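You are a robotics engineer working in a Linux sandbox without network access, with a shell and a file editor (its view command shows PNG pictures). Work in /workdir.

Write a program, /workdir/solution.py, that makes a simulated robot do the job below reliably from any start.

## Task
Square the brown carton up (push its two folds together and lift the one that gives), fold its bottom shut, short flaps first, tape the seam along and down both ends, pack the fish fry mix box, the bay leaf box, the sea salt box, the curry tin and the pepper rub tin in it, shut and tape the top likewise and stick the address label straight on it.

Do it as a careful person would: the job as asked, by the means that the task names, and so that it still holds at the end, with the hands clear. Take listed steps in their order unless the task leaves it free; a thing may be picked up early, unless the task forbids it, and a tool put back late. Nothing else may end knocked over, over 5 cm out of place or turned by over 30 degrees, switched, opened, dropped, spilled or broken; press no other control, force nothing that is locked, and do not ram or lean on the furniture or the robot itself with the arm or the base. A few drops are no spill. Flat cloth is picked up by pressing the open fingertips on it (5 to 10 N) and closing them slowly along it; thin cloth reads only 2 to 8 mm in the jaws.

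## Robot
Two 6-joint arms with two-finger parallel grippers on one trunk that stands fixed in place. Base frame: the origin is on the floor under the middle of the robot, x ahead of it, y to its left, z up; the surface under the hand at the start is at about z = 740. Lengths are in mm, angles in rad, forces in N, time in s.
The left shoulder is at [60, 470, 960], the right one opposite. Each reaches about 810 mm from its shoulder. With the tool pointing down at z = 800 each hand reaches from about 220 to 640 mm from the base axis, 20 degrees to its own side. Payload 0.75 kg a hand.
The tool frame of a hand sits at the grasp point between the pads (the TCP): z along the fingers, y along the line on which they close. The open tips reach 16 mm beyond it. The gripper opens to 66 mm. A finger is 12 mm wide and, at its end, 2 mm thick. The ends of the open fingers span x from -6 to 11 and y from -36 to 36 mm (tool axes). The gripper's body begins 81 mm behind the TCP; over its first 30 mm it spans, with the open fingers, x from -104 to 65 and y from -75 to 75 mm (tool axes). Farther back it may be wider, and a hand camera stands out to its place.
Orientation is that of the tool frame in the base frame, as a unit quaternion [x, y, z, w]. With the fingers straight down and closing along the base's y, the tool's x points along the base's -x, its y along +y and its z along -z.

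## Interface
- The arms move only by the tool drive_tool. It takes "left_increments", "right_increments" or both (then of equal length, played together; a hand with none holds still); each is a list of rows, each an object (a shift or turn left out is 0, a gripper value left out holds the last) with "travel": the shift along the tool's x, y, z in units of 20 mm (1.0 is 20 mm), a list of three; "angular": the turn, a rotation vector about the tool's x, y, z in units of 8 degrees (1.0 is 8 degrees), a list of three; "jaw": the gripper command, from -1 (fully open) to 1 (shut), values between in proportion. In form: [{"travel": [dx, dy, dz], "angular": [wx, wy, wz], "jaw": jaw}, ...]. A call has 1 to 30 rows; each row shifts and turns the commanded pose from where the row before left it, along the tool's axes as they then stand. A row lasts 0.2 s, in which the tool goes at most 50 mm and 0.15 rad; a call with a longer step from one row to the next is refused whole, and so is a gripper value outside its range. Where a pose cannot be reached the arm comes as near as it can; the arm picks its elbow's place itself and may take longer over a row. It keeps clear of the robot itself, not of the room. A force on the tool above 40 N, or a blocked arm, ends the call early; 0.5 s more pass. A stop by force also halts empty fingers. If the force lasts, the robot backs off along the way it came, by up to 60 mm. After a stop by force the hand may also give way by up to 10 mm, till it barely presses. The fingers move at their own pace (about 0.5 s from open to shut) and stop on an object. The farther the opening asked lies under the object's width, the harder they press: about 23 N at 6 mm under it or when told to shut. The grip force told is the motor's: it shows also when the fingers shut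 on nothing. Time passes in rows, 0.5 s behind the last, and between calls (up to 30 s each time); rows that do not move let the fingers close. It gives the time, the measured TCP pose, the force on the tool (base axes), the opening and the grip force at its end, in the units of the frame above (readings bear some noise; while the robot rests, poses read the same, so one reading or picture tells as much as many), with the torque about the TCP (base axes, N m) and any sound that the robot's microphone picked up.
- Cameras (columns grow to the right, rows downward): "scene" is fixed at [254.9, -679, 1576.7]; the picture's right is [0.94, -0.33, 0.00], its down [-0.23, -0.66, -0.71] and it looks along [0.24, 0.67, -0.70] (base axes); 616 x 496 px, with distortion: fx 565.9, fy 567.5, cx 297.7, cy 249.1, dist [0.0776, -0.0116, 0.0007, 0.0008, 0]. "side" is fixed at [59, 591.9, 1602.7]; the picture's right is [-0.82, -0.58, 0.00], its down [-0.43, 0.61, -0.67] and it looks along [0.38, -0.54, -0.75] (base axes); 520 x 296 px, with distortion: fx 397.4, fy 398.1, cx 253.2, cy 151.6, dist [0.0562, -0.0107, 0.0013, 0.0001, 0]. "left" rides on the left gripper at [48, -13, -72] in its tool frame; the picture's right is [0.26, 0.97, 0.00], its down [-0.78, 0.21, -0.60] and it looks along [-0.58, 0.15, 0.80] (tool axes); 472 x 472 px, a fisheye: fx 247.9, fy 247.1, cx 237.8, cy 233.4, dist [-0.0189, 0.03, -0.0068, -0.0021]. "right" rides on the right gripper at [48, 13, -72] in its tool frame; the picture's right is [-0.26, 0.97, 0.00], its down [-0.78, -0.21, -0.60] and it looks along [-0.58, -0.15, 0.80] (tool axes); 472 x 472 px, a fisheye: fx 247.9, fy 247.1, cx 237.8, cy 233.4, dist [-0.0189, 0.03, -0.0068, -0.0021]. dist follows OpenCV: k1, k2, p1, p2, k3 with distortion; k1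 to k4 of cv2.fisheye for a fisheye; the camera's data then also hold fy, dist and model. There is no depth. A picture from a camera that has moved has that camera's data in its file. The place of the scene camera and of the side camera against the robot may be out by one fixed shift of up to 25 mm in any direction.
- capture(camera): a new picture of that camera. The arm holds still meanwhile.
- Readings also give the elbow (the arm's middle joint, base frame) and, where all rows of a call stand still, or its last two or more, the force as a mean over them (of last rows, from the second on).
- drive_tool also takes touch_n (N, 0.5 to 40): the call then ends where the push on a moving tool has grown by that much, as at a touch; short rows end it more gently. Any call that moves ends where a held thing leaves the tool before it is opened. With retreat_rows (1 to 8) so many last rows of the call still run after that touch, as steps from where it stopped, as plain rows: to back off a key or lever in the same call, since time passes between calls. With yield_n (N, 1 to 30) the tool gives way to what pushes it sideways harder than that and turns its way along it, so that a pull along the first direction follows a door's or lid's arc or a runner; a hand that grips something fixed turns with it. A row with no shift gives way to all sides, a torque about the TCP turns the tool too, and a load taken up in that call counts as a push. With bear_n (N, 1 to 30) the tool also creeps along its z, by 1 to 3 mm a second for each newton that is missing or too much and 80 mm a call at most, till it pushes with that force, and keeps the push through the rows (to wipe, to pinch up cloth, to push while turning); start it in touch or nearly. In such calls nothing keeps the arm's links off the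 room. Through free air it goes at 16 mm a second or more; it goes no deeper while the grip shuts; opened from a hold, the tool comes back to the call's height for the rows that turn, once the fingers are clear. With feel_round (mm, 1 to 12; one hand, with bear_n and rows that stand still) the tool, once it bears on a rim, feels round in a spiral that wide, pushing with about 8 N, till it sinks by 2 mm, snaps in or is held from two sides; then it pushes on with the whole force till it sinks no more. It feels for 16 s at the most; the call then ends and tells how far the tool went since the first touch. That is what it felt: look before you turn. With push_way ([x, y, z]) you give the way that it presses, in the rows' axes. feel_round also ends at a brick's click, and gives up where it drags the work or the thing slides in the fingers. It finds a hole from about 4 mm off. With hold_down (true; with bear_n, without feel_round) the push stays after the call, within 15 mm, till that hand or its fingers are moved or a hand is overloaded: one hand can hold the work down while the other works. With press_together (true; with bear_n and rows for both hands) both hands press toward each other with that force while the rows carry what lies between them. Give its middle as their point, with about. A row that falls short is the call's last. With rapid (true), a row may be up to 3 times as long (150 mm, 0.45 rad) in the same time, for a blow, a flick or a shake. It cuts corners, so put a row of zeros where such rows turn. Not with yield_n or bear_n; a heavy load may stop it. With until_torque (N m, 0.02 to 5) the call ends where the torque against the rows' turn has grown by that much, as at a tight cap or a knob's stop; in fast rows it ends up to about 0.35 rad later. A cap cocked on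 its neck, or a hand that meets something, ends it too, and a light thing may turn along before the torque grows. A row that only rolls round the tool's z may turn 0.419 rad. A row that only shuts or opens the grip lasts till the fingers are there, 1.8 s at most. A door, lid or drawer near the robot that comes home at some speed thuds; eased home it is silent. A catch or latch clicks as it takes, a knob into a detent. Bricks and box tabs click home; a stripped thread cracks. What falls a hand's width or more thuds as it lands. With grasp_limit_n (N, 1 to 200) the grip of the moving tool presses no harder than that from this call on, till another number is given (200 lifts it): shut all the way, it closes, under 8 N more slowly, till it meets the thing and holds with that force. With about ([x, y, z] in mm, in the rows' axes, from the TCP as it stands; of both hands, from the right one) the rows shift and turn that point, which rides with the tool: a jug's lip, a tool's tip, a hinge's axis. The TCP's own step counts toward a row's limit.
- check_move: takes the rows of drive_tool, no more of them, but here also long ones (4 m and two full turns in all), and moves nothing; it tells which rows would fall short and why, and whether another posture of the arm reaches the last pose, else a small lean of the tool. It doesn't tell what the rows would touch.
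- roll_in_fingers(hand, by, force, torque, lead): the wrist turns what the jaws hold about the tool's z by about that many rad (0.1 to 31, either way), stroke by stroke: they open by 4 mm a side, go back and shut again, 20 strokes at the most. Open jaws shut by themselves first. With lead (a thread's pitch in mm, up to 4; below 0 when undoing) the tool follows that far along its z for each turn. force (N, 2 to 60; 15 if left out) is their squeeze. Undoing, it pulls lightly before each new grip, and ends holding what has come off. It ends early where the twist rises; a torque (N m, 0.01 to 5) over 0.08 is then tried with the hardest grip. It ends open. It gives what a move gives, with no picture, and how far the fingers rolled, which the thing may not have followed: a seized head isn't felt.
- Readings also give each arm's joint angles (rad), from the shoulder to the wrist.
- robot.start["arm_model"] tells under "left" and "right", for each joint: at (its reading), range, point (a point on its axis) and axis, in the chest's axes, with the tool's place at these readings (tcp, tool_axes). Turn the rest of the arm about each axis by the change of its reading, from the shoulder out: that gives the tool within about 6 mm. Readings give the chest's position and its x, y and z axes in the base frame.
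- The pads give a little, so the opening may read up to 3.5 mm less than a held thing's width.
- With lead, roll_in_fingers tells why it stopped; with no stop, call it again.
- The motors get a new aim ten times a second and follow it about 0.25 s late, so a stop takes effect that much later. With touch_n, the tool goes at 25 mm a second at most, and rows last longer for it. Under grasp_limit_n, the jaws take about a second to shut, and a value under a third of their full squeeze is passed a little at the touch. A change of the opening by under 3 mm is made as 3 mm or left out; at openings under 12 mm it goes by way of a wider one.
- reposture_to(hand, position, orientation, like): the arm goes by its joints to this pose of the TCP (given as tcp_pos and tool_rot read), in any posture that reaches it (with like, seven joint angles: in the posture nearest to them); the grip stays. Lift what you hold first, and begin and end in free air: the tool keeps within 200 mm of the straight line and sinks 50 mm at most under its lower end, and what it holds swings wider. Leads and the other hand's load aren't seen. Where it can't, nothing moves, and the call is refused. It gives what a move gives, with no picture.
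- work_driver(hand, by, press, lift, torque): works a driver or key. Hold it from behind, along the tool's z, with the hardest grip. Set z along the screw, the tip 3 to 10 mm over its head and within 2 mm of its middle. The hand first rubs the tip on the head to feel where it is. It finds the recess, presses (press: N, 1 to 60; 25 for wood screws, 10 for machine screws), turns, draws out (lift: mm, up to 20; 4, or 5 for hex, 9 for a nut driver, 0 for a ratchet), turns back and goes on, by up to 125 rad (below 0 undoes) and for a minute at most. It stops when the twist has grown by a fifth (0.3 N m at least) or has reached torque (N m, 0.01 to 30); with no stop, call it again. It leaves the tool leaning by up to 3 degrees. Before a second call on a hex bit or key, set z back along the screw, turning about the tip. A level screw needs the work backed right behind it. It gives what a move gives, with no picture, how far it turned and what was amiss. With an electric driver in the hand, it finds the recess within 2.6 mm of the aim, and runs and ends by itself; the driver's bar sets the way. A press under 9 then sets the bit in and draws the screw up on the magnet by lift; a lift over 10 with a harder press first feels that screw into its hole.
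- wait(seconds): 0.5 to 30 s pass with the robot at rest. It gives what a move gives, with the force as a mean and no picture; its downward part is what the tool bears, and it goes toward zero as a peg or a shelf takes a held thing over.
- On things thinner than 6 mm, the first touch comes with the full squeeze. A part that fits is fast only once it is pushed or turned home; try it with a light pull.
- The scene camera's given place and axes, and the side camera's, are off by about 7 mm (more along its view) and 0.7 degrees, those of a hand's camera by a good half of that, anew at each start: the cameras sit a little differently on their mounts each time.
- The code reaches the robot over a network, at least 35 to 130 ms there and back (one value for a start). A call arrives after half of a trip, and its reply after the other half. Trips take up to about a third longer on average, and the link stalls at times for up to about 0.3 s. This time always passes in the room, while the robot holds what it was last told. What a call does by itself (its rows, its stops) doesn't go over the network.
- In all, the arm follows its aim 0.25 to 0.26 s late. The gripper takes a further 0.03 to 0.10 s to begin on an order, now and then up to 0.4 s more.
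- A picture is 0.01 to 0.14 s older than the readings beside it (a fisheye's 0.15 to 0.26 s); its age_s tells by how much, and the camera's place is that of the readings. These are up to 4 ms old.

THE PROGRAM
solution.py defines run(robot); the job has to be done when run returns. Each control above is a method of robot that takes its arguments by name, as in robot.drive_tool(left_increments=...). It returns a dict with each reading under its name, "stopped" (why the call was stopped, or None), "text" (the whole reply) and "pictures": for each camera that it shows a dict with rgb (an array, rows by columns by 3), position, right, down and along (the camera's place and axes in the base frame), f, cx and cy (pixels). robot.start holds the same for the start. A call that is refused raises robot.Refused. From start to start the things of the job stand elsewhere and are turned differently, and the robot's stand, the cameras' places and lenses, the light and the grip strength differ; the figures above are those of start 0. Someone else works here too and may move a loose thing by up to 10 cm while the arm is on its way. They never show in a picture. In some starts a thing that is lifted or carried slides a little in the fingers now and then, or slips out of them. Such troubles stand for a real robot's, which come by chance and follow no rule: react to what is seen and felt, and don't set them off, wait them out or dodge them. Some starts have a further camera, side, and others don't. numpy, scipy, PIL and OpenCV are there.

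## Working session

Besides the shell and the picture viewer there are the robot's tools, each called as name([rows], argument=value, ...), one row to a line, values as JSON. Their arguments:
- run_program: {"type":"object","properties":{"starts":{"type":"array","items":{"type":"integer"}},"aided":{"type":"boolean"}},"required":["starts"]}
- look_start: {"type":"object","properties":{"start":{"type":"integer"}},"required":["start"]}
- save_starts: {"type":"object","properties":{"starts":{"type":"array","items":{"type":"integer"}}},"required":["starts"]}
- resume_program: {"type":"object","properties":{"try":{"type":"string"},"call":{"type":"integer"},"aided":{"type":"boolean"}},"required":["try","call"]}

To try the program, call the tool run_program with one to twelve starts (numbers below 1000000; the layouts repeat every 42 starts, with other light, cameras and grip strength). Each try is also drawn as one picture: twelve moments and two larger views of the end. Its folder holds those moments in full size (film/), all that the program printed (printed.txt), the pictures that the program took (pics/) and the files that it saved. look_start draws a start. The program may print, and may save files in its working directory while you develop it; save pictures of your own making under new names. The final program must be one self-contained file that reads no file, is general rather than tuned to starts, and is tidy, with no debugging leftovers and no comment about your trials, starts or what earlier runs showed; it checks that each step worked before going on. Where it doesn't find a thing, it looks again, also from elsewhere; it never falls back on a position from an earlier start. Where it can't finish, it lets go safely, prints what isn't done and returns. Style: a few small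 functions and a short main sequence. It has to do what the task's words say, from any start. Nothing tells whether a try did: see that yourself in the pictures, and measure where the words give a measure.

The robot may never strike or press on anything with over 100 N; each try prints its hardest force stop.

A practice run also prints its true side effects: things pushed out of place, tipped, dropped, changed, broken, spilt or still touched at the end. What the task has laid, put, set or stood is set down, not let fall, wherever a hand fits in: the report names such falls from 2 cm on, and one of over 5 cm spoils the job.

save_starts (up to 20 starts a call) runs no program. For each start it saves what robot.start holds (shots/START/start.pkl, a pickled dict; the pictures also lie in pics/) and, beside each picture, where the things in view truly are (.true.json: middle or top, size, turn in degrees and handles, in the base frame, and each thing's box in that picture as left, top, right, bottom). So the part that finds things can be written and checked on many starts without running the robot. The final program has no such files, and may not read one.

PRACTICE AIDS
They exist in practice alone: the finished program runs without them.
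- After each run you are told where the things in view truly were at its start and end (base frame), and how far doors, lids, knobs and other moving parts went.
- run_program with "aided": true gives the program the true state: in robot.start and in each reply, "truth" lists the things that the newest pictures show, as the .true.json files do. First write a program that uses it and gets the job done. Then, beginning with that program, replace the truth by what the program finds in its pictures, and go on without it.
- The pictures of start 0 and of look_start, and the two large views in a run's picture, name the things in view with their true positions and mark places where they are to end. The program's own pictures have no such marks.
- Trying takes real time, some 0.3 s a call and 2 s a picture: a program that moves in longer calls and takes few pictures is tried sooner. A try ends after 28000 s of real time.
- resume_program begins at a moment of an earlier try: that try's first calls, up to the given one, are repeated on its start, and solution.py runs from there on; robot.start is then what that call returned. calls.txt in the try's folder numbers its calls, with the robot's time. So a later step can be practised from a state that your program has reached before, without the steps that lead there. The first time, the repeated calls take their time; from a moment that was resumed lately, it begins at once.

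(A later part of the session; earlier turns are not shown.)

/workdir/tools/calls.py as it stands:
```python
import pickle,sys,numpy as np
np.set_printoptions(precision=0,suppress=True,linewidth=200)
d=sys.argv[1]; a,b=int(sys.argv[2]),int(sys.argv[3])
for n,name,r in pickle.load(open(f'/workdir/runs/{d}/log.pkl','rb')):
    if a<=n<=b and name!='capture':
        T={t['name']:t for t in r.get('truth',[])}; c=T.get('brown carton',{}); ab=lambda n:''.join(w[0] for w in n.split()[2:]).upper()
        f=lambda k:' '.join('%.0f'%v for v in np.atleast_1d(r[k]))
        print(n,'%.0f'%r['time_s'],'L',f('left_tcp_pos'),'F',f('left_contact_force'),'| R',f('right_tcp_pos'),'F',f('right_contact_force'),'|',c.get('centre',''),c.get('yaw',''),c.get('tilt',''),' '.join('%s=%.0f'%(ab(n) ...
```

```bash
cd /workdir && cat src/90_main.py src/35_find.py src/48_carry.py src/dev.py; cat tools/tape.py; ls runs | tail -12
```

```text
# ---------------------------------------------------------------- the job
# Each step begins by looking, so that it can be begun again after a trouble.

def look_round(rig, job):
    job.flat = calibrate(rig, find_flat(rig, placed(400, -100, -90 * DEG)))
    front = apply(job.flat, (-85, 0, 0))[:2]
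    job.spot = np.array([np.clip(front[0] + 70, 365, 415), -100])
    job.label = placed(*front + (260, -395), -88 * DEG)
    job.gun = find(rig, GUN, placed(*front + (18, -400), 0), [rig.right])
    job.parking = parking_place(rig.right, job.flat, job.gun)


def taping_spot(job):
    return placed(min(job.spot[0], 392), -138 if job.box[2, 3] > TOP_UP else -115, 143 * DEG, job.box[2, 3])


def square_up(rig, job):
    job.flat = find_flat(rig, job.flat)
    place_gun(rig, job, parking_place(rig.right, job.flat, job.gun))
    line, spot = find_flat(rig, job.flat) @ shift(y=GRIP_LINE), placed(*job.spot, -90 * DEG)
    job.flat = clear_of_stand(line, spot)
    push = crack_open(rig, line, job.flat)
    stand_up(rig, job.flat, spot, push)
    job.folding_spot = placed(*job.spot, 95 * DEG, BOTTOM_UP)
    job.box = find_box(rig, job.folding_spot, OPEN)


def crease(rig, job):
    prefold(rig, place_box(rig, job, job.folding_spot, OPEN))


def fold(rig, job):
    fold_flaps(rig, place_box(rig, job, job.folding_spot, CREASED))
    job.box = check_flaps(rig, job.box, FOLDED, 15, rig.arms)


def tape(rig, job):
    place_gun(rig, job, job.parking)
    shut_long_flaps(rig, place_box(rig, job, taping_spot(job), FOLDED))
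    job.box = check_flaps(rig, job.box, SHUT, 48, [rig.right])
    taping = Taping(rig, job.box, take_gun(rig, job.gun))
    try:
        tape_seam(rig, job.box, taping)
    finally:
        taping.leave()
        rig.lift(120, rig.left)
        lay_gun(rig, taping.hold, job.parking)
    job.box = check_flaps(rig, job.box, SHUT, 48, rig.arms)


def turn_over(rig, job):
    job.box = roll_over(rig, place_box(rig, job, taping_spot(job), SHUT), job.spot + (0, 20))
    job.folding_spot = PACKING_SPOT


def put_gun_back(rig, job):
    for home in job.gun_places[:1]:
        overlap = home[1, 3] + 240 - job.box[1, 3]
        if overlap > 0:
            place_box(rig, job, shift(y=overlap + 30) @ job.box, SHUT)
        place_gun(rig, job, home)


STEPS = (("looking round", look_round),
         ("squaring the carton up", square_up),
         ("folding the short bottom flaps", crease),
         ("folding the long bottom flaps", fold),
         ("taping the bottom", tape),
         ("turning the carton over", turn_over),
         *((f"packing item {k + 1}", pack_next) for k in range(len(ITEMS))),
         ("folding the short top flaps", crease),
         ("folding the long top flaps", fold),
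         ("taping the top", tape),
         ("sticking the label on", stick_label),
         ("putting the tape gun back", put_gun_back),
         ("checking the label", check_label))


def attempt(rig, job, name, step):
    for _ in range(5):
        try:
            step(rig, job)
            return True
        except Failed as trouble:
            print(f"Trouble in {name}: {trouble}")
            rig.back_off()
    return False


def run(robot):
    rig, job = Rig(robot), SimpleNamespace(gun_places=[], unpacked=list(ITEMS), places={})
    for k, (name, step) in enumerate(STEPS):
        if not attempt(rig, job, name, step):
            print("Not done:", ", ".join(name for name, _ in STEPS[k:]))
            return
    print("The carton is packed, taped and labelled.")


# ---------------------------------------------------------------- finding things

BOTTOM_UP, TOP_UP, TRAY = TABLE + 135.5, TABLE + 52.5, TABLE + 12
OPEN, CREASED, FOLDED, SHUT = (0, 0, 0, 0), (38, 38, 0, 0), (87, 87, 48, 48), (90, 90, 90, 90)
FLAT = Shape([Face(np.array([0, 0, 10.0]), 205 * X, 134 * Y, CARD)], "the flat carton", 0.5)
GUN = Shape(drum((33, 10, 30), 54, 48, ORANGE) + block((-90, -16.5, 29), (127, 22, 22), RED)
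            + [Face(np.array([33, 10, 55.5]), 36.5 * X, 36.5 * Y, RED, True)], "the tape gun", 0.62)


def on_flap(hinge, out, angle, radius):
    """Point on a flap's outer face, and its normal, when it is folded in by `angle`."""
    normal = out * np.cos(angle) + Z * np.sin(angle)
    return hinge + radius * (Z * np.cos(angle) - out * np.sin(angle)) + 2 * normal, normal


def box_shape(box, angles, part=None):
    """Four walls down to the table and their flaps (left, right, near, far), folded in by `angles`."""
    walls, flaps, foot = [], [], TABLE - box[2, 3]
    for out, angle in zip((X, -X, Y, -Y), angles):
        along, (half, width, hinge) = np.cross(Z, out), (124, 89, 46.5) if out[0] else (89, 124, 50.5)
        middle, normal = on_flap((half - 2) * out + hinge * Z, out, angle * DEG, 42.5)
        walls.append(Face(half * out + (hinge + foot) / 2 * Z, width * along, (hinge - foot) / 2 * Z, CARD))
        flaps.append(Face(middle, (width - 3) * along, 42.5 * np.cross(normal, along), CARD))
    return Shape(walls + flaps, "the box", 0.3, part)


def views_from(rig, goals):
    """Pictures by the open hands from those of the goals that they can reach."""
    goals = {arm: T for arm, T in goals.items() if arm.slack(T) > 0.1}
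    if goals:
        rig.swing(goals, {arm: 66 for arm in goals})
        rig.rest()
    return {arm: rig.look(arm) for arm in goals}


def looks(rig, target, arms):
    """Pictures of a place by the given hands, each time from elsewhere."""
    def vantage(arm, back, aside, up):
        poses = [gaze(target + (-back - k, (aside - k) * arm.side, up), target, np.pi, 0.17) for k in (0, 50, 100, 150)]
        return max(poses, key=lambda T: arm.slack(T) > 0.1)

    for offsets in (100, 250, 290), (170, 220, 330), (60, 150, 400):
        views = views_from(rig, {arm: vantage(arm, *offsets) for arm in arms})
        if views:
            yield list(views.values())


def lying(views, shape, guess, leeway=1.0):
    """The place of a thing on its level, also if it has been moved from the guess, or None."""
    fits = [match(views, shape, guess, (far, far, 0, 0, 0, askew * shape.turned))
            for far, askew in ((12, 6), (20, 55), (55, 18))]
    place, quality = max(fits, key=lambda fit: fit[1] - 0.08 * gap(fit[0], guess)[1])
    return place if quality > leeway * shape.least and gap(place, guess)[0] < 160 else None


def find(rig, shape, guess, arms):
    """Look till a thing is seen where it was expected, or has been seen from two places."""
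    earlier = []
    for views in looks(rig, guess[:3, 3], arms):
        place = lying(earlier + views, shape, guess)
        if place is not None and (earlier or near(place, guess, 6, 2.5)):
            return place
        earlier, guess = ([], guess) if place is None else (views, place)
    raise Failed(f"{shape.name} is not found")


def find_box(rig, guess, flaps, arms=None):
    return find(rig, box_shape(guess, flaps), guess, arms or rig.arms)


def check_flaps(rig, guess, flaps, raised, arms):
    """Find the box, each of whose long flaps must fit clearly better at its angle than at `raised`."""
    def fit(k, angle):
        places = np.array([box @ shift(*offset) for offset in RANDOM.normal(0, 3, (60, 3))])
        return fit_of(views, box_shape(box, (*flaps[:k], angle, *flaps[k + 1:]), [4 + k]), places, 2).max()

    for views in looks(rig, guess[:3, 3], arms):
        box = lying(views, box_shape(guess, flaps), guess)
        if box is not None:
            ratio = max(fit(k, raised) / fit(k, flaps[k]) for k in (2, 3))
            print("   flaps", flaps, round(ratio, 2))
            if ratio < 0.85:
                return box
    raise Failed("the flaps are not down")


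def find_flat(rig, guess):
    """Each camera is fitted on its own, so this works before the calibration too."""
    for views in looks(rig, guess[:3, 3], rig.arms):
        places = []
        for view in views:
            sight = sight_flat(view, match([view], FLAT, guess, (70, 70, 0, 0, 0, 18))[0], 26)
            if sight:
                T = view.T @ inv(sight[0])
                places.append([*view.on_level(T[:3, 3], TABLE)[:2], yaw_of(T)])
        if places:
            return placed(*np.mean(places, axis=0))
    raise Failed("the flat carton is not found")


def check_still(rig, shape, place, arms):
    """Look from where the hands are whether a thing has been moved while they were on their way."""
    views = [rig.look(arm) for arm in arms]
    here, quality = match(views, shape, place, (4, 4, 0, 0, 0, 2))
    seen, better = match(views, shape, place, (50, 50, 0, 0, 0, 12))
    print("   still", shape.name, round(quality, 2), round(better, 2), round(gap(seen, place)[0]))
    if better > max(1.3 * quality, shape.least) and not near(seen, place, 24, 11):
        raise Failed(f"{shape.name} has been moved")


def reach_box(rig, box, flaps, goals, openings):
    """Take the hands through goals that end close to the box."""
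    rig.swing(goals[0], openings)
    rig.move(path(goals))
    check_still(rig, box_shape(box, flaps), box, goals[0])


def close_in(rig, arm, shape, guess, far, close, opening=66, within=25):
    """Look at a thing from `far` and again from `close` (tool poses in its frame), as it may have been moved."""
    def seen_near(guess, distance, degrees):
        place = lying([rig.look(arm)], shape, guess, 0.8)
        if place is None or not near(place, guess, distance, degrees):
            raise Failed(f"{shape.name} is not where it was seen")
        return place

    rig.swing({arm: guess @ far}, {arm: 66})
    rig.rest()
    place = seen_near(guess, within, 25)
    rig.move({arm: place @ close}, openings={arm: opening})
    rig.settle({arm: place @ close}, 2)
    return seen_near(place, 14, 9)


def held(rig, arm, shape, hold, spread):
    """The tool's pose in the frame of the thing that it holds, which may have slid from `hold`."""
    place, quality = match([rig.look(arm)], shape, arm.pose @ inv(hold), spread, hold[:3, 3])
    return inv(place) @ arm.pose if quality > 0.55 * shape.least else hold


# ---------------------------------------------------------------- moving the box

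CORNER, PIVOT = np.array([124.0, -89.0, 0.0]), -22.0


def on_end_walls(rig, box, room=0.0, force=0.0):
    """Goals for shut fingertips on the two end walls."""
    goals = {}
    for arm in rig.arms:
        normal = arm.side * box[:3, 0]
        along = -heading((94 if arm is rig.left else -74) * DEG) - 0.62 * Z
        T = tool(apply(box, (arm.side * 125, 0, 22)), along, np.cross(Z, along), (-3, 0, 16))
        goals[arm] = arm.pressing(T @ shift(z=-room), -force * normal)
    return goals


def carry_box(rig, box, to, flaps):
    """Clamp the box between its end walls, gently while no flaps brace it, and set it down at another place."""
    force = 4.5 if box[2, 3] > TOP_UP and flaps in (OPEN, CREASED) else 7
    way = [on_end_walls(rig, shift(z=50) @ box, 80), on_end_walls(rig, box, 50), on_end_walls(rig, box, 22)]
    reach_box(rig, box, flaps, way, {arm: 0 for arm in rig.arms})
    rig.move(on_end_walls(rig, box, 0, force), 40)
    lifted = [shift(z=15) @ between(box, to, t) for t in np.linspace(0, 1, 7)]
    rig.move(path([on_end_walls(rig, T, 0, force) for T in lifted + [to]]), 80)
    rig.move(path([on_end_walls(rig, to, 12), on_end_walls(rig, to, 50), on_end_walls(rig, shift(z=50) @ to, 80)]), 100)


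def place_box(rig, job, spot, flaps):
    """Find the box, and carry it to a spot unless it is about there."""
    for _ in range(3):
        job.box = find_box(rig, job.box, flaps)
        if near(job.box, spot, 24, 9):
            return job.box
        carry_box(rig, job.box, spot, flaps)
        job.box = spot
    raise Failed("the box does not get to its place")


def on_corners(rig, box, room=0.0, force=0.0):
    """Goals for open hands astride two opposite edges of the box, leaning toward where the arms come from."""
    goals = {}
    for arm in rig.arms:
        out = arm.side * unit(X - Y)
        want = box[:3, :3].T @ unit(heading((80 if arm is rig.left else -92) * DEG) + 0.6 * Z)
        swerve = np.clip(np.arctan2(np.cross(out, want)[2], out @ want), -0.4, 0.4)
        rise, level = np.clip(np.arcsin(want[2]), -0.55, 0.55), rot(Z * swerve) @ out
        middle = arm.side * CORNER + PIVOT * Z - 33 * rot(-Z * swerve) @ out + room * level
        T = tool(middle, -level * np.cos(rise) - Z * np.sin(rise), np.cross(Z, level), (4, 0, 16))
        goals[arm] = arm.pressing(box @ T, -force * box[:3, :3] @ unit(arm.side * CORNER))
    return goals


def roll_over(rig, box, spot):
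    """Turn the box over about the diagonal between two opposite edges. Returns where it should then stand."""
    yaw = 72 * DEG - yaw_of(box) - 2 * np.arctan2(CORNER[1], CORNER[0])
    way = []
    for t in np.linspace(0, 1, 25):
        height = np.interp(t, [0, 0.2, 0.75, 1], [BOTTOM_UP + PIVOT, 950, 950, TOP_UP - PIVOT])
        R = rot(Z * yaw * t ** 2) @ box[:3, :3] @ rot(unit(CORNER) * -np.pi * np.clip((t - 0.05) / 0.85, 0, 1))
        way.append(pose(np.r_[box[:2, 3] + t * (spot - box[:2, 3]), height], R) @ shift(z=-PIVOT))
    start = [on_corners(rig, shift(z=130) @ box, 70), on_corners(rig, box, 60), on_corners(rig, box, 25)]
    reach_box(rig, box, SHUT, start, {arm: 66 for arm in rig.arms})
    rig.move(on_corners(rig, box, 0, 8), 40)
    rig.move(path([on_corners(rig, T, 0, 8) for T in way]), 100)
    rig.move(path([on_corners(rig, way[-1], 12), on_corners(rig, way[-1], 60),
                   on_corners(rig, shift(z=130) @ way[-1], 70)]), 100)
    return placed(*spot, 72 * DEG, TOP_UP)

# ---- DEV HARNESS
import pickle, base64, time, traceback
np.set_printoptions(precision=1, suppress=True, linewidth=200)
class Tap:
    def __init__(s, robot, n0=0, offset=np.zeros(3)):
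        s.offset=offset; s.r=robot; s.n=n0; s.start=robot.start; s.Refused=robot.Refused; s.truth={}; s.t=robot.start.get('time_s'); s.keep(robot.start); s.log=[]
    def keep(s, rep):
        s.now={t['name']:{k:(np.round(np.add(v,s.offset),1).tolist() if k in('centre','pivot','handles','top') and len(v) else v) for k,v in t.items()} for t in rep.get('truth',[])}
        s.truth.update(s.now); s.t=rep.get('time_s',s.t)
    def __getattr__(s, name):
        def f(**kw):
            rep=getattr(s.r,name)(**kw); s.n+=1; s.keep(rep)
            s.log.append((s.n,name,{k:v for k,v in rep.items() if k not in('pictures','text')}))
            if rep.get('stopped') and 'as was asked' not in rep['stopped']: print('  [%d] STOPPED'%s.n, rep['stopped'][:75])
            extra=[l for l in rep.get('text','').split('\n') if l and not l.startswith(('time_s','left_','right_','chest','taken','left joints','right joints','stopped','stops so far')+(() if globals().get('HEAR') else ('heard: rip',)))]
            if extra: print('  [%d]'%s.n, ' | '.join(extra)[:260])
            return rep
        return f
def save(rig, job, tag=''):
    st=dict(arms={a.name:{k:v for k,v in a.__dict__.items()} for a in rig.arms}, rig={k:v for k,v in rig.__dict__.items() if k not in('robot','reply','left','right','arms')}, job={k:([tuple(i) for i in v] if k=='unpacked' else {tuple(i):T for i,T in v.items()} if k=='places' else v) for k,v in job.__dict__.items()}, truth=rig.robot.truth, offset=rig.robot.offset)
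    pickle.dump(st,open('state_%d.pkl'%rig.robot.n,'wb')); print('== CHECKPOINT',tag,'call',rig.robot.n,'t',rig.robot.t)
def Bag(): return SimpleNamespace(gun_places=[], unpacked=list(ITEMS), places={})
_play=Rig.play; SLACK={}
def _p(s,aims,*a,**k):
    import sys
    f=sys._getframe(1)
    while f.f_code.co_name in('move','swing','settle','grip','lift','go'): f=f.f_back
    for arm,way in aims.items():
        key=f.f_code.co_name+arm.name[0].upper(); v=(round(float(min(arm.slack(T) for T in way)),2),s.robot.n); SLACK[key]=min(v,SLACK.get(key,v))
    return _play(s,aims,*a,**k)
Rig.play=_p
def boot(robot):
    if STATE is None: return Rig(Tap(robot)), (Job() if 'Job' in globals() else Bag())
    st=pickle.loads(base64.b64decode(STATE)); tap=Tap(robot,CALL0,st['offset']); tap.truth={**st['truth'],**tap.truth}
    rig=object.__new__(Rig); rig.robot=tap; rig.reply=robot.start; rig.sounds=[]
    for n in('left','right'):
        a=object.__new__(Arm); a.shut=False; a.__dict__.update(st['arms'][n]); setattr(rig,n,a)
    rig.arms=(rig.left,rig.right); rig.__dict__.update(st['rig']); job=Job() if 'Job' in globals() else Bag(); job.__dict__.update(st['job'])
    N={i.name:i for i in ITEMS}; job.unpacked=[N[i[0]] for i in job.unpacked]; job.places={N[i[0]]:T for i,T in job.places.items()}
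    return rig, job
def true_place(rig,name):
    t=rig.robot.truth[name]; return placed(*t['centre'][:2],t['yaw']*DEG)
def tell(rig,tag=''):
    T=rig.robot.now; c=T.get('brown carton',{})
    ab=lambda n:''.join(w[0] for w in n.split()[2:]).upper()
    print('[%d] %s'%(rig.robot.n,tag),'C',c.get('centre'),c.get('yaw'),c.get('tilt'),' '.join('%s=%d'%(ab(n),t['now']) for n,t in sorted(T.items()) if 'now' in t and n.startswith('brown') and abs(t['now'])>=1),
          '| L',rig.left.pose[:3,3].round().astype(int),rig.left.force.round().astype(int),round(rig.left.opening),'R',rig.right.pose[:3,3].round().astype(int),rig.right.force.round().astype(int),round(rig.right.opening))
def snap(rig,*cams):
    return [rig.robot.capture(camera=c) for c in (cams or ('scene',))]
def run(robot):
    import contextlib
    with open('out.txt','w',1) as f, contextlib.redirect_stdout(f):
        rig,job=boot(robot); RIG.append(rig)
        try: experiment(rig,job)
        except Exception: flaps(rig,'FAILED'); print('\n'.join(l for l in traceback.format_exc().split('\n')[3:] if not l.startswith('    ')).replace('File "','').replace('solution.py",','')[-600:])
        save(rig,job,'end'); import resource; print('   rss',resource.getrusage(0).ru_maxrss//1000,'cpu',round(time.process_time())); print('min slack',{k:v for k,v in SLACK.items() if v[0]<0.15})
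    pickle.dump(rig.robot.log,open('log.pkl','wb'))
def flaps(rig,t=''):
    T=rig.robot.now; c=T.get('brown carton',{})
    ab=lambda n:''.join(w[0] for w in n.split()[2:]).upper()
    print(rig.robot.n,t,'C',c.get('centre'),c.get('yaw'),c.get('tilt'),' '.join('%s=%.0f'%(ab(n),v['now']) for n,v in sorted(T.items()) if 'now' in v and n.startswith('brown') and abs(v['now'])>=1 and ab(n) not in('BW','RW')))
def track(rig,box,fn,goals,t='',**kw):
    w=path(goals); print('    slack',[round(float(min(a.slack(T) for T in w[a])),2) for a in w],end=' ')
    rig.move(w,**kw); flaps(rig,t)
def true_box(rig,guess):
    T=rig.robot.now; up='bottom' if guess[2,3]>830 else 'top'; P={}; A=[]; c=[]
    for w in('front','back','left','right'):
        t=T.get('brown carton %s %s flap'%(w,up))
        if t:
            p=np.array(t['pivot'],float); P[w]=p; long=w in('front','back'); a=unit(np.array(t['axis'])*(1,1,0)); n=np.cross(Z,a); n*=np.sign(n@(p-guess[:3,3]))
            c.append(p-n*(87 if long else 122))
            a=a if long else n
            A+=[a*np.sign(a@guess[:3,0])]*(100 if long else 1)
    if not A: print('   no flap in truth',list(T)); return guess
    m=np.mean(c,0)
    for u,v in(('left','right'),('front','back')):
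        if u in P and v in P: m=(P[u]+P[v])/2
    a=np.mean(A,0); return placed(m[0],m[1],np.arctan2(a[1],a[0]),guess[2,3])
def true_hold(rig,H):
    """tool pose in the gun frame, from truth"""
    g=rig.robot.now.get('red tape gun'); R=rig.right
    if not g: print('   no gun in truth'); return H
    Ge=R.pose@inv(H); c=apply(inv(Ge),g['centre']); h=apply(inv(Ge),g['handles'][0])
    a,b=unit([94.2,16.6,0]),unit(c-h); Q=rot(unit(np.cross(a,b)+1e-9)*np.arccos(np.clip(a@b,-1,1)))
    return inv(pose(c-Q@(29*Z),Q))@H
def keep(rig,tag,views,**more):
    with open('shots.pkls','ab') as f: pickle.dump(dict(tag=tag,n=rig.robot.n,views=[{k:x for k,x in v.__dict__.items() if k not in('tones','colours')} for v in views],truth=dict(rig.robot.now),**more),f)
_look0=Rig.look
def _l(s,arm):
    v=_look0(s,arm); v.opening=arm.opening; return v
Rig.look=_l
_sight=sight_item
def sight_item(views,item,around):
    QUAL.clear(); T=_sight(views,item,around); rig=RIG[0]; t=rig.robot.truth.get(item.name); keep(rig,'sight',views,item=tuple(item),others={tuple(k):v for k,v in around.items()},found=T,true=t)
    if t and (T is None or np.linalg.norm(T[:2,3]-t['centre'][:2])>15): print('! sight',rig.robot.n,item.name,T is not None and fmt(T),t['centre'],QUAL)
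    return T
def fmt(T): return '(%.0f %.0f %.0f)'%(T[0,3],T[1,3],yaw_of(T)/DEG)
_cal=calibrate
def calibrate(rig,flat):
    F=_cal(rig,flat); t=rig.robot.truth.get('brown carton')
    if t: rig.robot.offset=np.r_[apply(F,(-85,0,0))[:2]-t['centre'][:2],0]; print('offset',rig.robot.offset,'yaw',round(yaw_of(F)/DEG-t['yaw'],1),'first guess off',(flat-F)[:2,3])
    return F
def true_item(rig,i):
    t=rig.robot.truth[i.name]; return placed(*t['centre'][:2],t['yaw']*DEG,t['centre'][2]-i.size[2]/2)
def packed(rig,box):
    print('   packed',[(i.name[:4],apply(inv(box),t['centre']).round().astype(int).tolist(),round(wrap(t['yaw']*DEG-yaw_of(box),np.pi)/DEG),t['tilt']) for i in ITEMS for t in[rig.robot.now.get(i.name)] if t and abs(apply(inv(box),t['centre'])[:2]).max()<125])
RIG=[]; QUAL=[]
_match=match
def match(*a,**k):
    r=_match(*a,**k); QUAL.append(round(float(r[1]),2)); return r
_lying=lying
def lying(views,shape,guess,*a):
    rig=RIG[0]; QUAL.clear(); T=_lying(views,shape,guess,*a); name=shape.name[4:]; t=rig.robot.now.get({'tape gun':'red tape gun'}.get(name,name)); B=None
    if name=='box' and rig.robot.now: B=true_box(rig,guess)
    elif t: B=placed(*t['centre'][:2],t['yaw']*DEG)
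    keep(rig,name,views,guess=guess,found=T,true=B)
    text='%s %s->%s q%s'%(name,fmt(guess),T is not None and fmt(T),QUAL)+(' err %s'%np.r_[(T-B)[:2,3],wrap(yaw_of(T)-yaw_of(B),np.pi)/DEG*(name[-3:]!='tin')].round().astype(int) if T is not None and B is not None else '')
    if name=='box':
        flaps(rig,text)
        if T is not None and guess[2,3]<830 and abs(yaw_of(T)/DEG-106)<12: packed(rig,T)
    else: print(rig.robot.n,text)
    return T
_held=held
def held(rig,arm,shape,hold,spread):
    _look=Rig.look; got=[]
    def look(s,c): got.append(_look(s,c)); return got[-1]
    Rig.look=look; QUAL.clear(); H=_held(rig,arm,shape,hold,spread); Rig.look=_look; keep(rig,'held '+shape.name[4:],got,guess=hold,found=H,tool=arm.pose)
    d=hold@inv(H); p=ROLLER if shape is GUN else 20*Z
    if shape is not GUN or np.abs(apply(d,p)-p).max()>6: print(rig.robot.n,'held',shape.name[4:],'moved',(apply(d,p)-p).round().astype(int),(rotvec(d)/DEG).round().astype(int),QUAL)
    return H
def steps(rig,job,first,last):
    for k,(name,step) in list(enumerate(STEPS))[first:last+1]:
        if not attempt(rig,job,name,step): raise Failed(name)
        save(rig,job,'%d %s'%(k,name))
_back=Rig.back_off
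def _b(s):
    import sys
    tb=traceback.extract_tb(sys.exc_info()[2]); flaps(s,'! in '+'>'.join(f.name for f in tb[1:] if f.name not in('_p','play','move'))); snap(s); _back(s)
Rig.back_off=_b
_still=check_still
def check_still(rig,shape,place,arms):
    _look=Rig.look; got=[]
    def look(s,c): got.append(_look(s,c)); return got[-1]
    Rig.look=look
    try: _still(rig,shape,place,arms)
    finally: Rig.look=_look; keep(rig,'still '+shape.name[4:],got,guess=place)
def trace_taping():
    _go=Taping.go
    def go(s,*p,**k):
        n=s.rig.sounds.count('rip'); _go(s,*p,**k); rig=s.rig; Ht=true_hold(rig,s.hold); G=inv(s.lane)@s.arm.pose@inv(Ht); q=p[-1]; c=rig.robot.now.get('brown carton',{})
        print(rig.robot.n,np.round(q[:3]).astype(int),'F%d'%(np.abs(q[3]).max() if len(q)>3 else 0),'true',apply(G,ROLLER).round().astype(int),'rot',(rotvec(s.hold@inv(Ht))/DEG).round().astype(int)[1:],'sl %.1f'%s.arm.slack(s.goal(*q)),'RIP' if s.rig.sounds.count('rip')>n else '')
    Taping.go=go
# tape.py run a b : true roller in true box frame per call
import sys
exec(open('/workdir/tools/lib.py').read())
d='/workdir/runs/'+sys.argv[1]; a,b=int(sys.argv[2]),int(sys.argv[3])
st=pickle.load(open(max(glob.glob(d+'/state_*.pkl'),key=lambda f:int(f.split('_')[-1][:-4])),'rb')); off=st['offset']
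arm=object.__new__(Arm); arm.__dict__.update(st['arms']['right']); S=[{k:v for k,v in s.items() if k!='views'} for s in records(d)]
dev=open('/workdir/src/dev.py').read(); exec(dev[dev.index('def true_box'):dev.index('def keep(rig')])
class B: pass
rig=B(); rig.robot=B(); rig.right=arm; rips=0
for n,name,r in pickle.load(open(d+'/log.pkl','rb')):
    if a<=n<=b and name=='drive_tool':
        rig.robot.now={t['name']:{k:(np.add(v,off) if k in('centre','pivot','handles','top') and len(v) else v) for k,v in t.items()} for t in r.get('truth',[])}
        arm.update(r); H=[s['found'] for s in S if s['tag']=='held tape gun' and s['n']<=n]; box=[s['found'] for s in S if s['tag']=='box' and s['n']<=n and s['found'] is not None][-1]
        if not H: continue
        H=H[-1]; Ht=true_hold(rig,H); Bt=true_box(rig,box); G=inv(Bt)@arm.pose@inv(Ht); rips+=str(r.get('heard')).count('rip')
        print(n,'bel',apply(inv(box)@arm.pose@inv(H),ROLLER).round().astype(int),'true',apply(G,ROLLER).round().astype(int),'pitch %.0f'%(np.arctan2(-G[2,0],-G[0,0])/DEG),'roll %.0f yaw %.0f'%(G[2,2]/DEG,G[0,2]/DEG),'F',(box[:3,:3].T@arm.force).round().astype(int),'sl %.2f'%arm.slack(arm.read),r.get('heard') or '')
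103_start0
103_start105
103_start2
103_start4
103_start6
103_start9
104_start10
104_start105
104_start11
104_start12
104_start2
104_start4
```

```bash
cd /workdir && cat runs/104_start105/out.txt | grep -n "Trouble\|silent\|STOP\|^[0-9]* !" | head -20; python3 tools/tape.py 104_start105 262 336; python3 tools/calls.py runs/104_start105 314 336 2>/dev/null | cut -c1-220
```

```text
48:   silent 2 False 15 -36.0
51:Trouble in taping the bottom: a pose is out of reach
52:320 ! in tape>lay_gun C [345.8, -180.0, 876.0] -41.0 90 BBF=90 FBF=90 LBF=90 LW=90 RBF=90
57:Trouble in taping the bottom: the tape gun is not found
58:336 ! in tape>place_gun>find C [345.8, -180.0, 876.0] -41.0 90 BBF=90 BTF=6 FBF=90 LBF=90 LW=90 RBF=90
62:Trouble in taping the bottom: the tape gun is not found
63:350 ! in tape>place_gun>find C [345.8, -180.0, 876.0] -41.0 90 BBF=90 FBF=90 LBF=90 LW=90 RBF=90
67:Trouble in taping the bottom: the tape gun is not found
68:364 ! in tape>place_gun>find C [345.8, -180.0, 876.0] -41.0 90 BBF=90 FBF=90 LBF=90 LW=90 RBF=90
72:Trouble in taping the bottom: the tape gun is not found
73:378 ! in tape>place_gun>find C [345.8, -180.0, 876.0] -41.0 90 BBF=90 FBF=90 LBF=90 LW=90 RBF=90
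262 bel [ 89 -13  65] true [93 10 66] pitch 90 roll 0 yaw 2 F [ 1 -9  3] sl 0.06 
263 bel [ 89 -14  65] true [95 11 66] pitch 90 roll 1 yaw 3 F [ 0 -5  5] sl 0.07 
264 bel [ 90 -12  65] true [95 12 66] pitch 90 roll 1 yaw 2 F [-1 -1  6] sl 0.07 
265 bel [ 89 -13  65] true [95 12 66] pitch 90 roll 1 yaw 2 F [0 3 8] sl 0.06 
266 bel [ 91 -22  86] true [97 -2 87] pitch 90 roll -1 yaw 2 F [ 2  0 -1] sl 0.10 
268 bel [94 -8 63] true [102  25  66] pitch 91 roll 2 yaw 3 F [ 2 -6  5] sl 0.12 
269 bel [94 -7 63] true [102  26  66] pitch 91 roll 2 yaw 3 F [-1 -4  6] sl 0.13 
270 bel [94 -6 63] true [102  25  66] pitch 91 roll 2 yaw 2 F [1 0 8] sl 0.13 
271 bel [94 -6 63] true [103  26  66] pitch 92 roll 3 yaw 2 F [ 1 -1 10] sl 0.13 
272 bel [92 18 68] true [100  47  71] pitch 91 roll 3 yaw 3 F [ 1 -7  0] sl 0.17 
274 bel [89  0 65] true [95 31 67] pitch 90 roll 3 yaw 3 F [-1  7  1] sl 0.15 
275 bel [89 -1 65] true [94 31 67] pitch 89 roll 3 yaw 2 F [-1  5  3] sl 0.15 
276 bel [89 -2 65] true [94 29 67] pitch 89 roll 3 yaw 3 F [0 5 5] sl 0.15 
277 bel [88 -3 65] true [94 29 67] pitch 90 roll 4 yaw 3 F [-1  3  7] sl 0.16 
278 bel [ 99 -16  63] true [105  33  68] pitch 89 roll 9 yaw 4 F [-4  4  4] sl 0.19 
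279 bel [100 -17  63] true [105  34  68] pitch 88 roll 9 yaw 4 F [-3  3  7] sl 0.19 
280 bel [100 -18  62] true [104  34  68] pitch 88 roll 10 yaw 4 F [-1  4 11] sl 0.19 
281 bel [106 -18  74] true [110  28  78] pitch 89 roll 8 yaw 4 F [ 1 -9 -1] sl 0.22 
283 bel [107 -12  64] true [110  35  68] pitch 89 roll 9 yaw 4 F [ 0 -8  3] sl 0.21 
284 bel [108 -10  64] true [111  34  68] pitch 88 roll 8 yaw 4 F [ 0 -4  3] sl 0.21 
285 bel [109 -10  64] true [111  34  68] pitch 88 roll 8 yaw 4 F [ 1 -3  7] sl 0.21 
286 bel [109 -10  64] true [112  37  68] pitch 89 roll 9 yaw 4 F [-1  2  8] sl 0.21 
287 bel [111 -19  86] true [114  25  89] pitch 88 roll 7 yaw 4 F [ 1 -1  1] sl 0.25 
289 bel [114 -34  62] true [121   5  64] pitch 90 roll 5 yaw 3 F [0 0 5] sl 0.05 rip
290 bel [113 -24  63] true [120   5  64] pitch 90 roll 3 yaw 2 F [ 0 -3 -6] sl 0.07 
291 bel [147 -26  58] true [153   3  55] pitch 34 roll 1 yaw 4 F [-9  8 -4] sl 0.76 
292 bel [148 -29  42] true [153   1  39] pitch 34 roll 0 yaw 5 F [ 2 -1  0] sl 0.73 
294 bel [126 -13  29] true [137  25  23] pitch 33 roll 2 yaw 7 F [  9 -10  -6] sl 0.76 
295 bel [126 -12  29] true [137  23  23] pitch 33 roll 2 yaw 7 F [ 9 -8 -7] sl 0.76 
296 bel [123 -12  32] true [138  24  22] pitch 34 roll 2 yaw 7 F [10 -5 -5] sl 0.76 
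297 bel [120 -12  36] true [136  24  23] pitch 34 roll 2 yaw 7 F [ 5  2 -5] sl 0.76 
298 bel [153 -23  38] true [172  12  23] pitch 39 roll 1 yaw 6 F [ 0  0 -1] sl 0.74 
300 bel [126 -35  41] true [137   0  34] pitch 34 roll 2 yaw 6 F [10 -5 -8] sl 0.74 rip
301 bel [128 -38  49] true [139  -1  41] pitch 35 roll 2 yaw 7 F [-7  6 -6] sl 0.74 
302 bel [131 -41  33] true [143  -4  25] pitch 36 roll 1 yaw 7 F [ 1 -1 -1] sl 0.71 
304 bel [132 -37  25] true [138  -2  22] pitch 33 roll 1 yaw 6 F [10 -3 -1] sl 0.71 
305 bel [131 -37  26] true [138  -2  22] pitch 33 roll 1 yaw 6 F [10 -3 -2] sl 0.71 
306 bel [128 -38  30] true [137  -3  22] pitch 34 roll 1 yaw 6 F [10 -2 -1] sl 0.71 
307 bel [125 -38  33] true [138  -3  21] pitch 34 roll 1 yaw 6 F [ 9  2 -1] sl 0.71 
308 bel [138 -48  25] true [152 -10  14] pitch 37 roll 2 yaw 7 F [0 0 0] sl 0.67 
310 bel [132 -42  13] true [137 -10   9] pitch 34 roll 2 yaw 5 F [ 13 -10 -10] sl 0.69 rip
311 bel [132 -43  21] true [139 -11  16] pitch 34 roll 1 yaw 5 F [-6  5 -6] sl 0.69 
312 bel [159 -42   8] true [165  -9   4] pitch 42 roll 3 yaw 5 F [  1   0 -10] sl 0.72 
313 bel [180 -47  42] true [187 -16  40] pitch 68 roll 3 yaw 4 F [  8 -10  -4] sl 0.55 
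314 bel [186 -42  72] true [188 -16  71] pitch 77 roll 2 yaw 2 F [ 1  0 -9] sl 0.45 
315 bel [187 -43 113] true [169 -26 113] pitch 72 roll -0 yaw 1 F [ 1 -1 -9] sl 0.49 snap
316 bel [-107  -28  195] true [-139  -29  186] pitch 80 roll -7 yaw 1 F [  5   9 -11] sl 0.43 
317 bel [-106  -28  195] true [-148  -34  186] pitch 80 roll -7 yaw 0 F [  5   8 -11] sl 0.44 
318 bel [-390  405   18] true [-437  418   34] pitch 33 roll -3 yaw 36 F [ 0 -2  1] sl -0.01 
320 bel [-391  405   11] true [-437  418   26] pitch 33 roll -3 yaw 36 F [ 1 -1  1] sl -0.02 
322 bel [-391  405   11] true [-437  418   25] pitch 33 roll -3 yaw 36 F [0 0 1] sl -0.02 
323 bel [-390  406    9] true [-437  418   25] pitch 33 roll -3 yaw 36 F [-1  0 -1] sl -0.02 
324 bel [-388  411  -52] true [-435  426  -36] pitch 33 roll -2 yaw 37 F [-2 -1  3] sl -0.01 
325 bel [-391  406  -49] true [-432  428 -118] pitch 44 roll -4 yaw 36 F [ 1 -1 -1] sl -0.01 
   no gun in truth
326 bel [-350  427   27] true [-359  439   27] pitch 48 roll 1 yaw 42 F [-1  0 -7] sl 0.21 
327 bel [-308  620   15] true [-431  505 -124] pitch -0 roll 54 yaw 7 F [ 9 -1 -2] sl 0.65 
328 bel [-329  601  -24] true [-433  498 -138] pitch 2 roll 49 yaw 8 F [ 9 -2 -1] sl 0.57 
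331 bel [-249  617   13] true [-435  493 -145] pitch 3 roll 44 yaw 9 F [-8  2  1] sl 0.63 
   no gun in truth
334 bel [-312  558  109] true [-322  570  109] pitch 78 roll 49 yaw -8 F [ 8  1 -5] sl 0.56 
```

```bash
cd /workdir && cat runs/104_start11/out.txt | grep -n "Trouble\|silent\|STOP\|^[0-9]* !" | head -20; python3 tools/tape.py 104_start11 548 666
```

```text
40:   silent 1 False 15 -16.0
155:Trouble in taping the top: the tape does not stick
156:666 ! in tape>tape_seam>along_wall C [451.4, -37.7, 792.0] -41.0 90 BTF=90 FBF=90 FTF=90 LBF=90 LTF=90 LW=90 RTF=90
170:Trouble in taping the top: the right arm cannot reach [190. 136. 989.]
171:762 ! in tape>tape_seam>go>as_read>joints C [455.4, -27.7, 792.0] -42.0 90 BTF=90 FTF=90 LBF=90 LTF=90 LW=90 RTF=90
189:Trouble in taping the top: the right arm cannot reach [202. 152. 997.]
190:891 ! in tape>tape_seam>go>as_read>joints C [459.4, -20.7, 792.0] -43.0 90 BTF=90 FTF=90 LBF=90 LTF=90 LW=90 RTF=90
208:   silent 0 False 16 -16.0
   no gun in truth
549 bel [-424  267  155] true [-421  273  155] pitch 7 roll 57 yaw -7 F [ 0 -2  3] sl 0.61 
552 bel [-425  265   17] true [-399  259  -29] pitch 1 roll 57 yaw -1 F [ 0 -1  4] sl 0.41 
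553 bel [-424  271   15] true [-399  259  -29] pitch 1 roll 57 yaw -1 F [-1 -3  5] sl 0.41 
555 bel [-422  273  -47] true [-399  259  -28] pitch 1 roll 57 yaw -1 F [1 4 5] sl 0.45 
556 bel [-423  270  -45] true [-399  259  -29] pitch 1 roll 57 yaw -1 F [2 2 5] sl 0.45 
557 bel [-424  273  -43] true [-399  259  -28] pitch 1 roll 57 yaw -1 F [2 2 4] sl 0.46 
558 bel [-425  274  -43] true [-399  259  -28] pitch 1 roll 57 yaw -1 F [1 2 0] sl 0.46 
559 bel [-426  274  -43] true [-399  259  -28] pitch 1 roll 57 yaw -1 F [ 1 -1  3] sl 0.46 
560 bel [-425  276  -44] true [-399  261  -28] pitch 1 roll 57 yaw -1 F [ 1 -1  1] sl 0.46 
561 bel [-405  275  -67] true [-386  298  -36] pitch 38 roll -2 yaw 31 F [-1 -5 -1] sl 0.54 
562 bel [-396  286   34] true [-375  309   64] pitch 41 roll -0 yaw 31 F [  1  -1 -10] sl 0.30 
564 bel [-168    1   92] true [-171    5   93] pitch 110 roll -1 yaw 3 F [10  8 -8] sl 0.81 
565 bel [-149   -4   26] true [-153   -2   28] pitch 109 roll -2 yaw 4 F [-2 -2  0] sl 0.65 
567 bel [-131   -7   12] true [-143  -13   10] pitch 108 roll -5 yaw 4 F [-13  -8  -6] sl 0.59 
568 bel [-122  -11   15] true [-142  -16    8] pitch 105 roll -5 yaw 4 F [-11  -7  -6] sl 0.59 
569 bel [-112  -13   17] true [-139  -18    5] pitch 104 roll -5 yaw 3 F [-11  -7  -5] sl 0.60 
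570 bel [-106  -14   20] true [-140  -18    4] pitch 103 roll -5 yaw 3 F [-10  -5  -5] sl 0.60 
571 bel [-143  -23   26] true [-150  -31   23] pitch 108 roll -7 yaw 4 F [ 0 -1  0] sl 0.60 rip
573 bel [-131   -7   13] true [-141  -17   14] pitch 108 roll -6 yaw 4 F [-10  -9  -6] sl 0.60 
574 bel [-126   -6   15] true [-141  -19   13] pitch 107 roll -7 yaw 4 F [-9 -5 -7] sl 0.61 
575 bel [-115   -8   18] true [-140  -21   10] pitch 105 roll -7 yaw 4 F [-6  0 -7] sl 0.62 
576 bel [-106  -11   21] true [-141  -20    8] pitch 103 roll -6 yaw 3 F [-7 -2 -6] sl 0.62 
577 bel [-146    3   18] true [-149  -13   20] pitch 109 roll -9 yaw 5 F [-2 -2 -1] sl 0.62 
579 bel [-134    9    7] true [-143   -5   11] pitch 109 roll -7 yaw 5 F [-9 -5 -8] sl 0.63 
580 bel [-126    8    8] true [-142   -9    7] pitch 107 roll -8 yaw 5 F [-9 -5 -6] sl 0.63 
581 bel [-115    4   11] true [-139  -12    6] pitch 106 roll -8 yaw 4 F [-8 -2 -7] sl 0.64 
582 bel [-108    3   14] true [-140  -10    4] pitch 105 roll -7 yaw 4 F [-9 -3 -6] sl 0.64 
583 bel [-149   17   22] true [-161    4   21] pitch 106 roll -8 yaw 4 F [-2 -3 -2] sl 0.66 
585 bel [-127   37    8] true [-142   40    3] pitch 106 roll -1 yaw 4 F [ -6   0 -10] sl 0.74 
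586 bel [-121   35   10] true [-140   41    4] pitch 106 roll 0 yaw 4 F [ -7   0 -11] sl 0.74 
587 bel [-115   32   15] true [-140   41    5] pitch 104 roll 1 yaw 4 F [-5  2 -8] sl 0.75 
588 bel [-107   29   18] true [-142   39    4] pitch 103 roll 1 yaw 3 F [-8  0 -6] sl 0.76 
589 bel [-136   20   32] true [-140   26   30] pitch 108 roll -2 yaw 3 F [ 0 -1  1] sl 0.78 
591 bel [-137    1   25] true [-139    9   28] pitch 109 roll 1 yaw 3 F [ 2 11 -6] sl 0.76 rip
592 bel [-140   -2   21] true [-139    6   25] pitch 111 roll 1 yaw 3 F [ 8  9 -5] sl 0.77 
593 bel [-143   -4   43] true [-141    5   48] pitch 111 roll 1 yaw 3 F [-6 -7 -2] sl 0.80 
595 bel [-140   -2   36] true [-141    6   40] pitch 111 roll 2 yaw 3 F [-14 -10  -5] sl 0.77 rip
596 bel [-143   -4   43] true [-142    3   48] pitch 111 roll 1 yaw 3 F [ 8  8 -6] sl 0.78 
597 bel [-149   -3   71] true [-146    1   75] pitch 101 roll 1 yaw 3 F [ -9 -11  -2] sl 0.71 
598 bel [-112   -5   74] true [-107   -2   78] pitch 91 roll 0 yaw 3 F [ -5 -11  -1] sl 0.52 
600 bel [-110    1   61] true [-108    7   66] pitch 91 roll 1 yaw 3 F [ -4 -12   2] sl 0.51 
601 bel [-111    2   61] true [-108    8   66] pitch 91 roll 1 yaw 3 F [-3 -6  2] sl 0.51 rip
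602 bel [-97   3  58] true [-82  11  65] pitch 94 roll 2 yaw 3 F [-5 -9  4] sl 0.49 rip
603 bel [-73   1  57] true [-51   9  66] pitch 96 roll 3 yaw 3 F [-4 -7  1] sl 0.47 rip
604 bel [-52  -3  57] true [-34   5  65] pitch 95 roll 3 yaw 3 F [-5 -9  3] sl 0.46 rip
605 bel [-32  -4  57] true [-10   4  66] pitch 96 roll 3 yaw 3 F [ -4 -10   4] sl 0.45 rip
606 bel [-27  -3  70] true [-6  5 79] pitch 96 roll 3 yaw 3 F [  0   0 -10] sl 0.49 
607 bel [-27  -3  71] true [-12   8  80] pitch 95 roll 3 yaw 2 F [-1 -2 -9] sl 0.49 
608 bel [-27  -4  72] true [-10   6  81] pitch 95 roll 2 yaw 2 F [-1 -2 -9] sl 0.49 
609 bel [-27  -4  73] true [-9  5 82] pitch 95 roll 2 yaw 1 F [ 0 -2 -8] sl 0.49 
610 bel [-9  0 58] true [ 8 10 66] pitch 95 roll 3 yaw 1 F [-1 -2  0] sl 0.46 
611 bel [-7  2 56] true [12 13 66] pitch 96 roll 4 yaw 1 F [1 7 0] sl 0.46 rip
612 bel [10 -2 56] true [32 10 66] pitch 96 roll 4 yaw 1 F [-1 10 -4] sl 0.46 
613 bel [ 8 -4 55] true [33 10 66] pitch 97 roll 4 yaw 1 F [-1  6  2] sl 0.46 
614 bel [ 9 -3 53] true [40 12 67] pitch 99 roll 6 yaw 1 F [1 7 4] sl 0.46 rip
615 bel [29 -4 53] true [59 12 66] pitch 98 roll 6 yaw 1 F [-1  2 -1] sl 0.46 rip
616 bel [49 -6 53] true [81 10 66] pitch 99 roll 5 yaw 1 F [-1 11 -7] sl 0.47 
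617 bel [51 -5 53] true [83 11 67] pitch 99 roll 6 yaw 1 F [-1  9 -2] sl 0.48 rip
618 bel [68 -7 54] true [99 11 67] pitch 98 roll 6 yaw 1 F [-2  7 -4] sl 0.49 
619 bel [70 -8 53] true [101  11  66] pitch 99 roll 6 yaw 1 F [-1  9  0] sl 0.49 rip
620 bel [87 -9 53] true [118  11  66] pitch 98 roll 6 yaw 1 F [-3  8 -5] sl 0.51 
621 bel [ 87 -11  53] true [119  10  66] pitch 98 roll 6 yaw 1 F [-1  6  2] sl 0.51 
622 bel [ 87 -12  52] true [119  10  66] pitch 99 roll 7 yaw 2 F [-2  7  2] sl 0.50 
623 bel [ 94 -21  78] true [120  -6  89] pitch 98 roll 3 yaw 1 F [  1 -11   0] sl 0.54 
625 bel [ 72 -10  60] true [76 -2 66] pitch 92 roll 1 yaw 1 F [  3 -10   4] sl 0.48 rip
626 bel [83 -8 60] true [87  2 66] pitch 91 roll 1 yaw 2 F [-4  6  3] sl 0.51 rip
627 bel [102  -5  72] true [107   4  77] pitch 91 roll 1 yaw 1 F [-3  7 -7] sl 0.57 
628 bel [144 -12  65] true [150  -3  61] pitch 36 roll 1 yaw 2 F [-13  13  -5] sl 0.33 
629 bel [143 -13  47] true [150  -4  42] pitch 37 roll 0 yaw 2 F [ 1 -2  0] sl 0.32 
631 bel [123  -1  50] true [137  23  50] pitch 34 roll 2 yaw 6 F [-11  13  -4] sl 0.31 
632 bel [119   1  54] true [143  49  51] pitch 35 roll 5 yaw 13 F [-12  12  -4] sl 0.30 
633 bel [116   0  55] true [147  64  53] pitch 35 roll 7 yaw 18 F [ 0  3 -2] sl 0.30 
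634 bel [107   1  62] true [140  67  61] pitch 34 roll 7 yaw 19 F [-9 12 -2] sl 0.30 
635 bel [148 -12  53] true [178  56  51] pitch 38 roll 7 yaw 17 F [ 4 -3 -1] sl 0.21 
637 bel [122 -18  36] true [154  49  35] pitch 35 roll 8 yaw 18 F [ 11 -10  -4] sl 0.21 
638 bel [120 -19  35] true [151  49  35] pitch 35 roll 8 yaw 18 F [ 6 -6 -5] sl 0.21 
639 bel [118 -19  37] true [153  49  33] pitch 36 roll 8 yaw 18 F [ 3  1 -5] sl 0.21 
640 bel [111 -20  43] true [153  48  34] pitch 38 roll 8 yaw 19 F [-6 10 -3] sl 0.21 
641 bel [149 -13  37] true [191  59  27] pitch 41 roll 7 yaw 17 F [ 0 -1 -1] sl 0.21 snap
643 bel [120  -6  22] true [164  64  12] pitch 39 roll 9 yaw 19 F [ 16 -14  -8] sl 0.23 
644 bel [111  -7  23] true [152  62  15] pitch 37 roll 9 yaw 19 F [ 12 -11  -7] sl 0.24 
645 bel [110  -7  23] true [152  62  15] pitch 37 roll 9 yaw 19 F [ 9 -7 -9] sl 0.24 
646 bel [108  -8  27] true [153  61  15] pitch 38 roll 9 yaw 19 F [12 -7 -8] sl 0.24 
647 bel [147   0  32] true [193  73  19] pitch 42 roll 9 yaw 18 F [ 10 -10  -4] sl 0.24 
649 bel [124   0  37] true [170  70  26] pitch 40 roll 9 yaw 19 F [ 11 -11  -7] sl 0.28 
650 bel [114   1  42] true [161  71  30] pitch 39 roll 9 yaw 20 F [ 9 -9 -6] sl 0.28 
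651 bel [107   0  44] true [155  70  31] pitch 39 roll 9 yaw 20 F [ 9 -9 -7] sl 0.27 
652 bel [107   0  44] true [155  70  31] pitch 39 roll 9 yaw 20 F [ 15 -13  -8] sl 0.27 
653 bel [148 -13  55] true [196  61  42] pitch 43 roll 9 yaw 18 F [ 4 -3 -1] sl 0.22 
655 bel [122  -8  37] true [170  64  24] pitch 41 roll 9 yaw 19 F [ 16 -15  -7] sl 0.24 
656 bel [114  -9  40] true [160  61  27] pitch 40 roll 9 yaw 20 F [ 5 -5 -8] sl 0.25 
657 bel [106  -8  45] true [155  63  32] pitch 40 roll 9 yaw 21 F [-6  8 -8] sl 0.25 
658 bel [106  -8  45] true [155  63  32] pitch 40 roll 9 yaw 21 F [ 3  1 -6] sl 0.25 
659 bel [-95   4 182] true [-90  48 197] pitch 91 roll 10 yaw 3 F [  4  10 -13] sl 0.77 
660 bel [-93   2 182] true [-93  45 196] pitch 90 roll 9 yaw 3 F [ 3  6 -7] sl 0.77 
661 bel [-395  303   92] true [-378  320   97] pitch 43 roll 3 yaw 32 F [-2 -8 -3] sl 0.64 
663 bel [-393  302  -24] true [-387  304  -20] pitch 42 roll 1 yaw 29 F [-1 -2  2] sl 0.61 
664 bel [-412  261  -24] true [-411  260  -13] pitch -2 roll 57 yaw 1 F [-1 -3  0] sl 0.54 
665 bel [-412  258  -22] true [-405  273  -25] pitch 0 roll 57 yaw -0 F [ 0 -2  0] sl 0.54 
666 bel [-412  270  171] true [-405  273  -23] pitch -0 roll 57 yaw 0 F [ 1 -1 -5] sl 0.58 
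```

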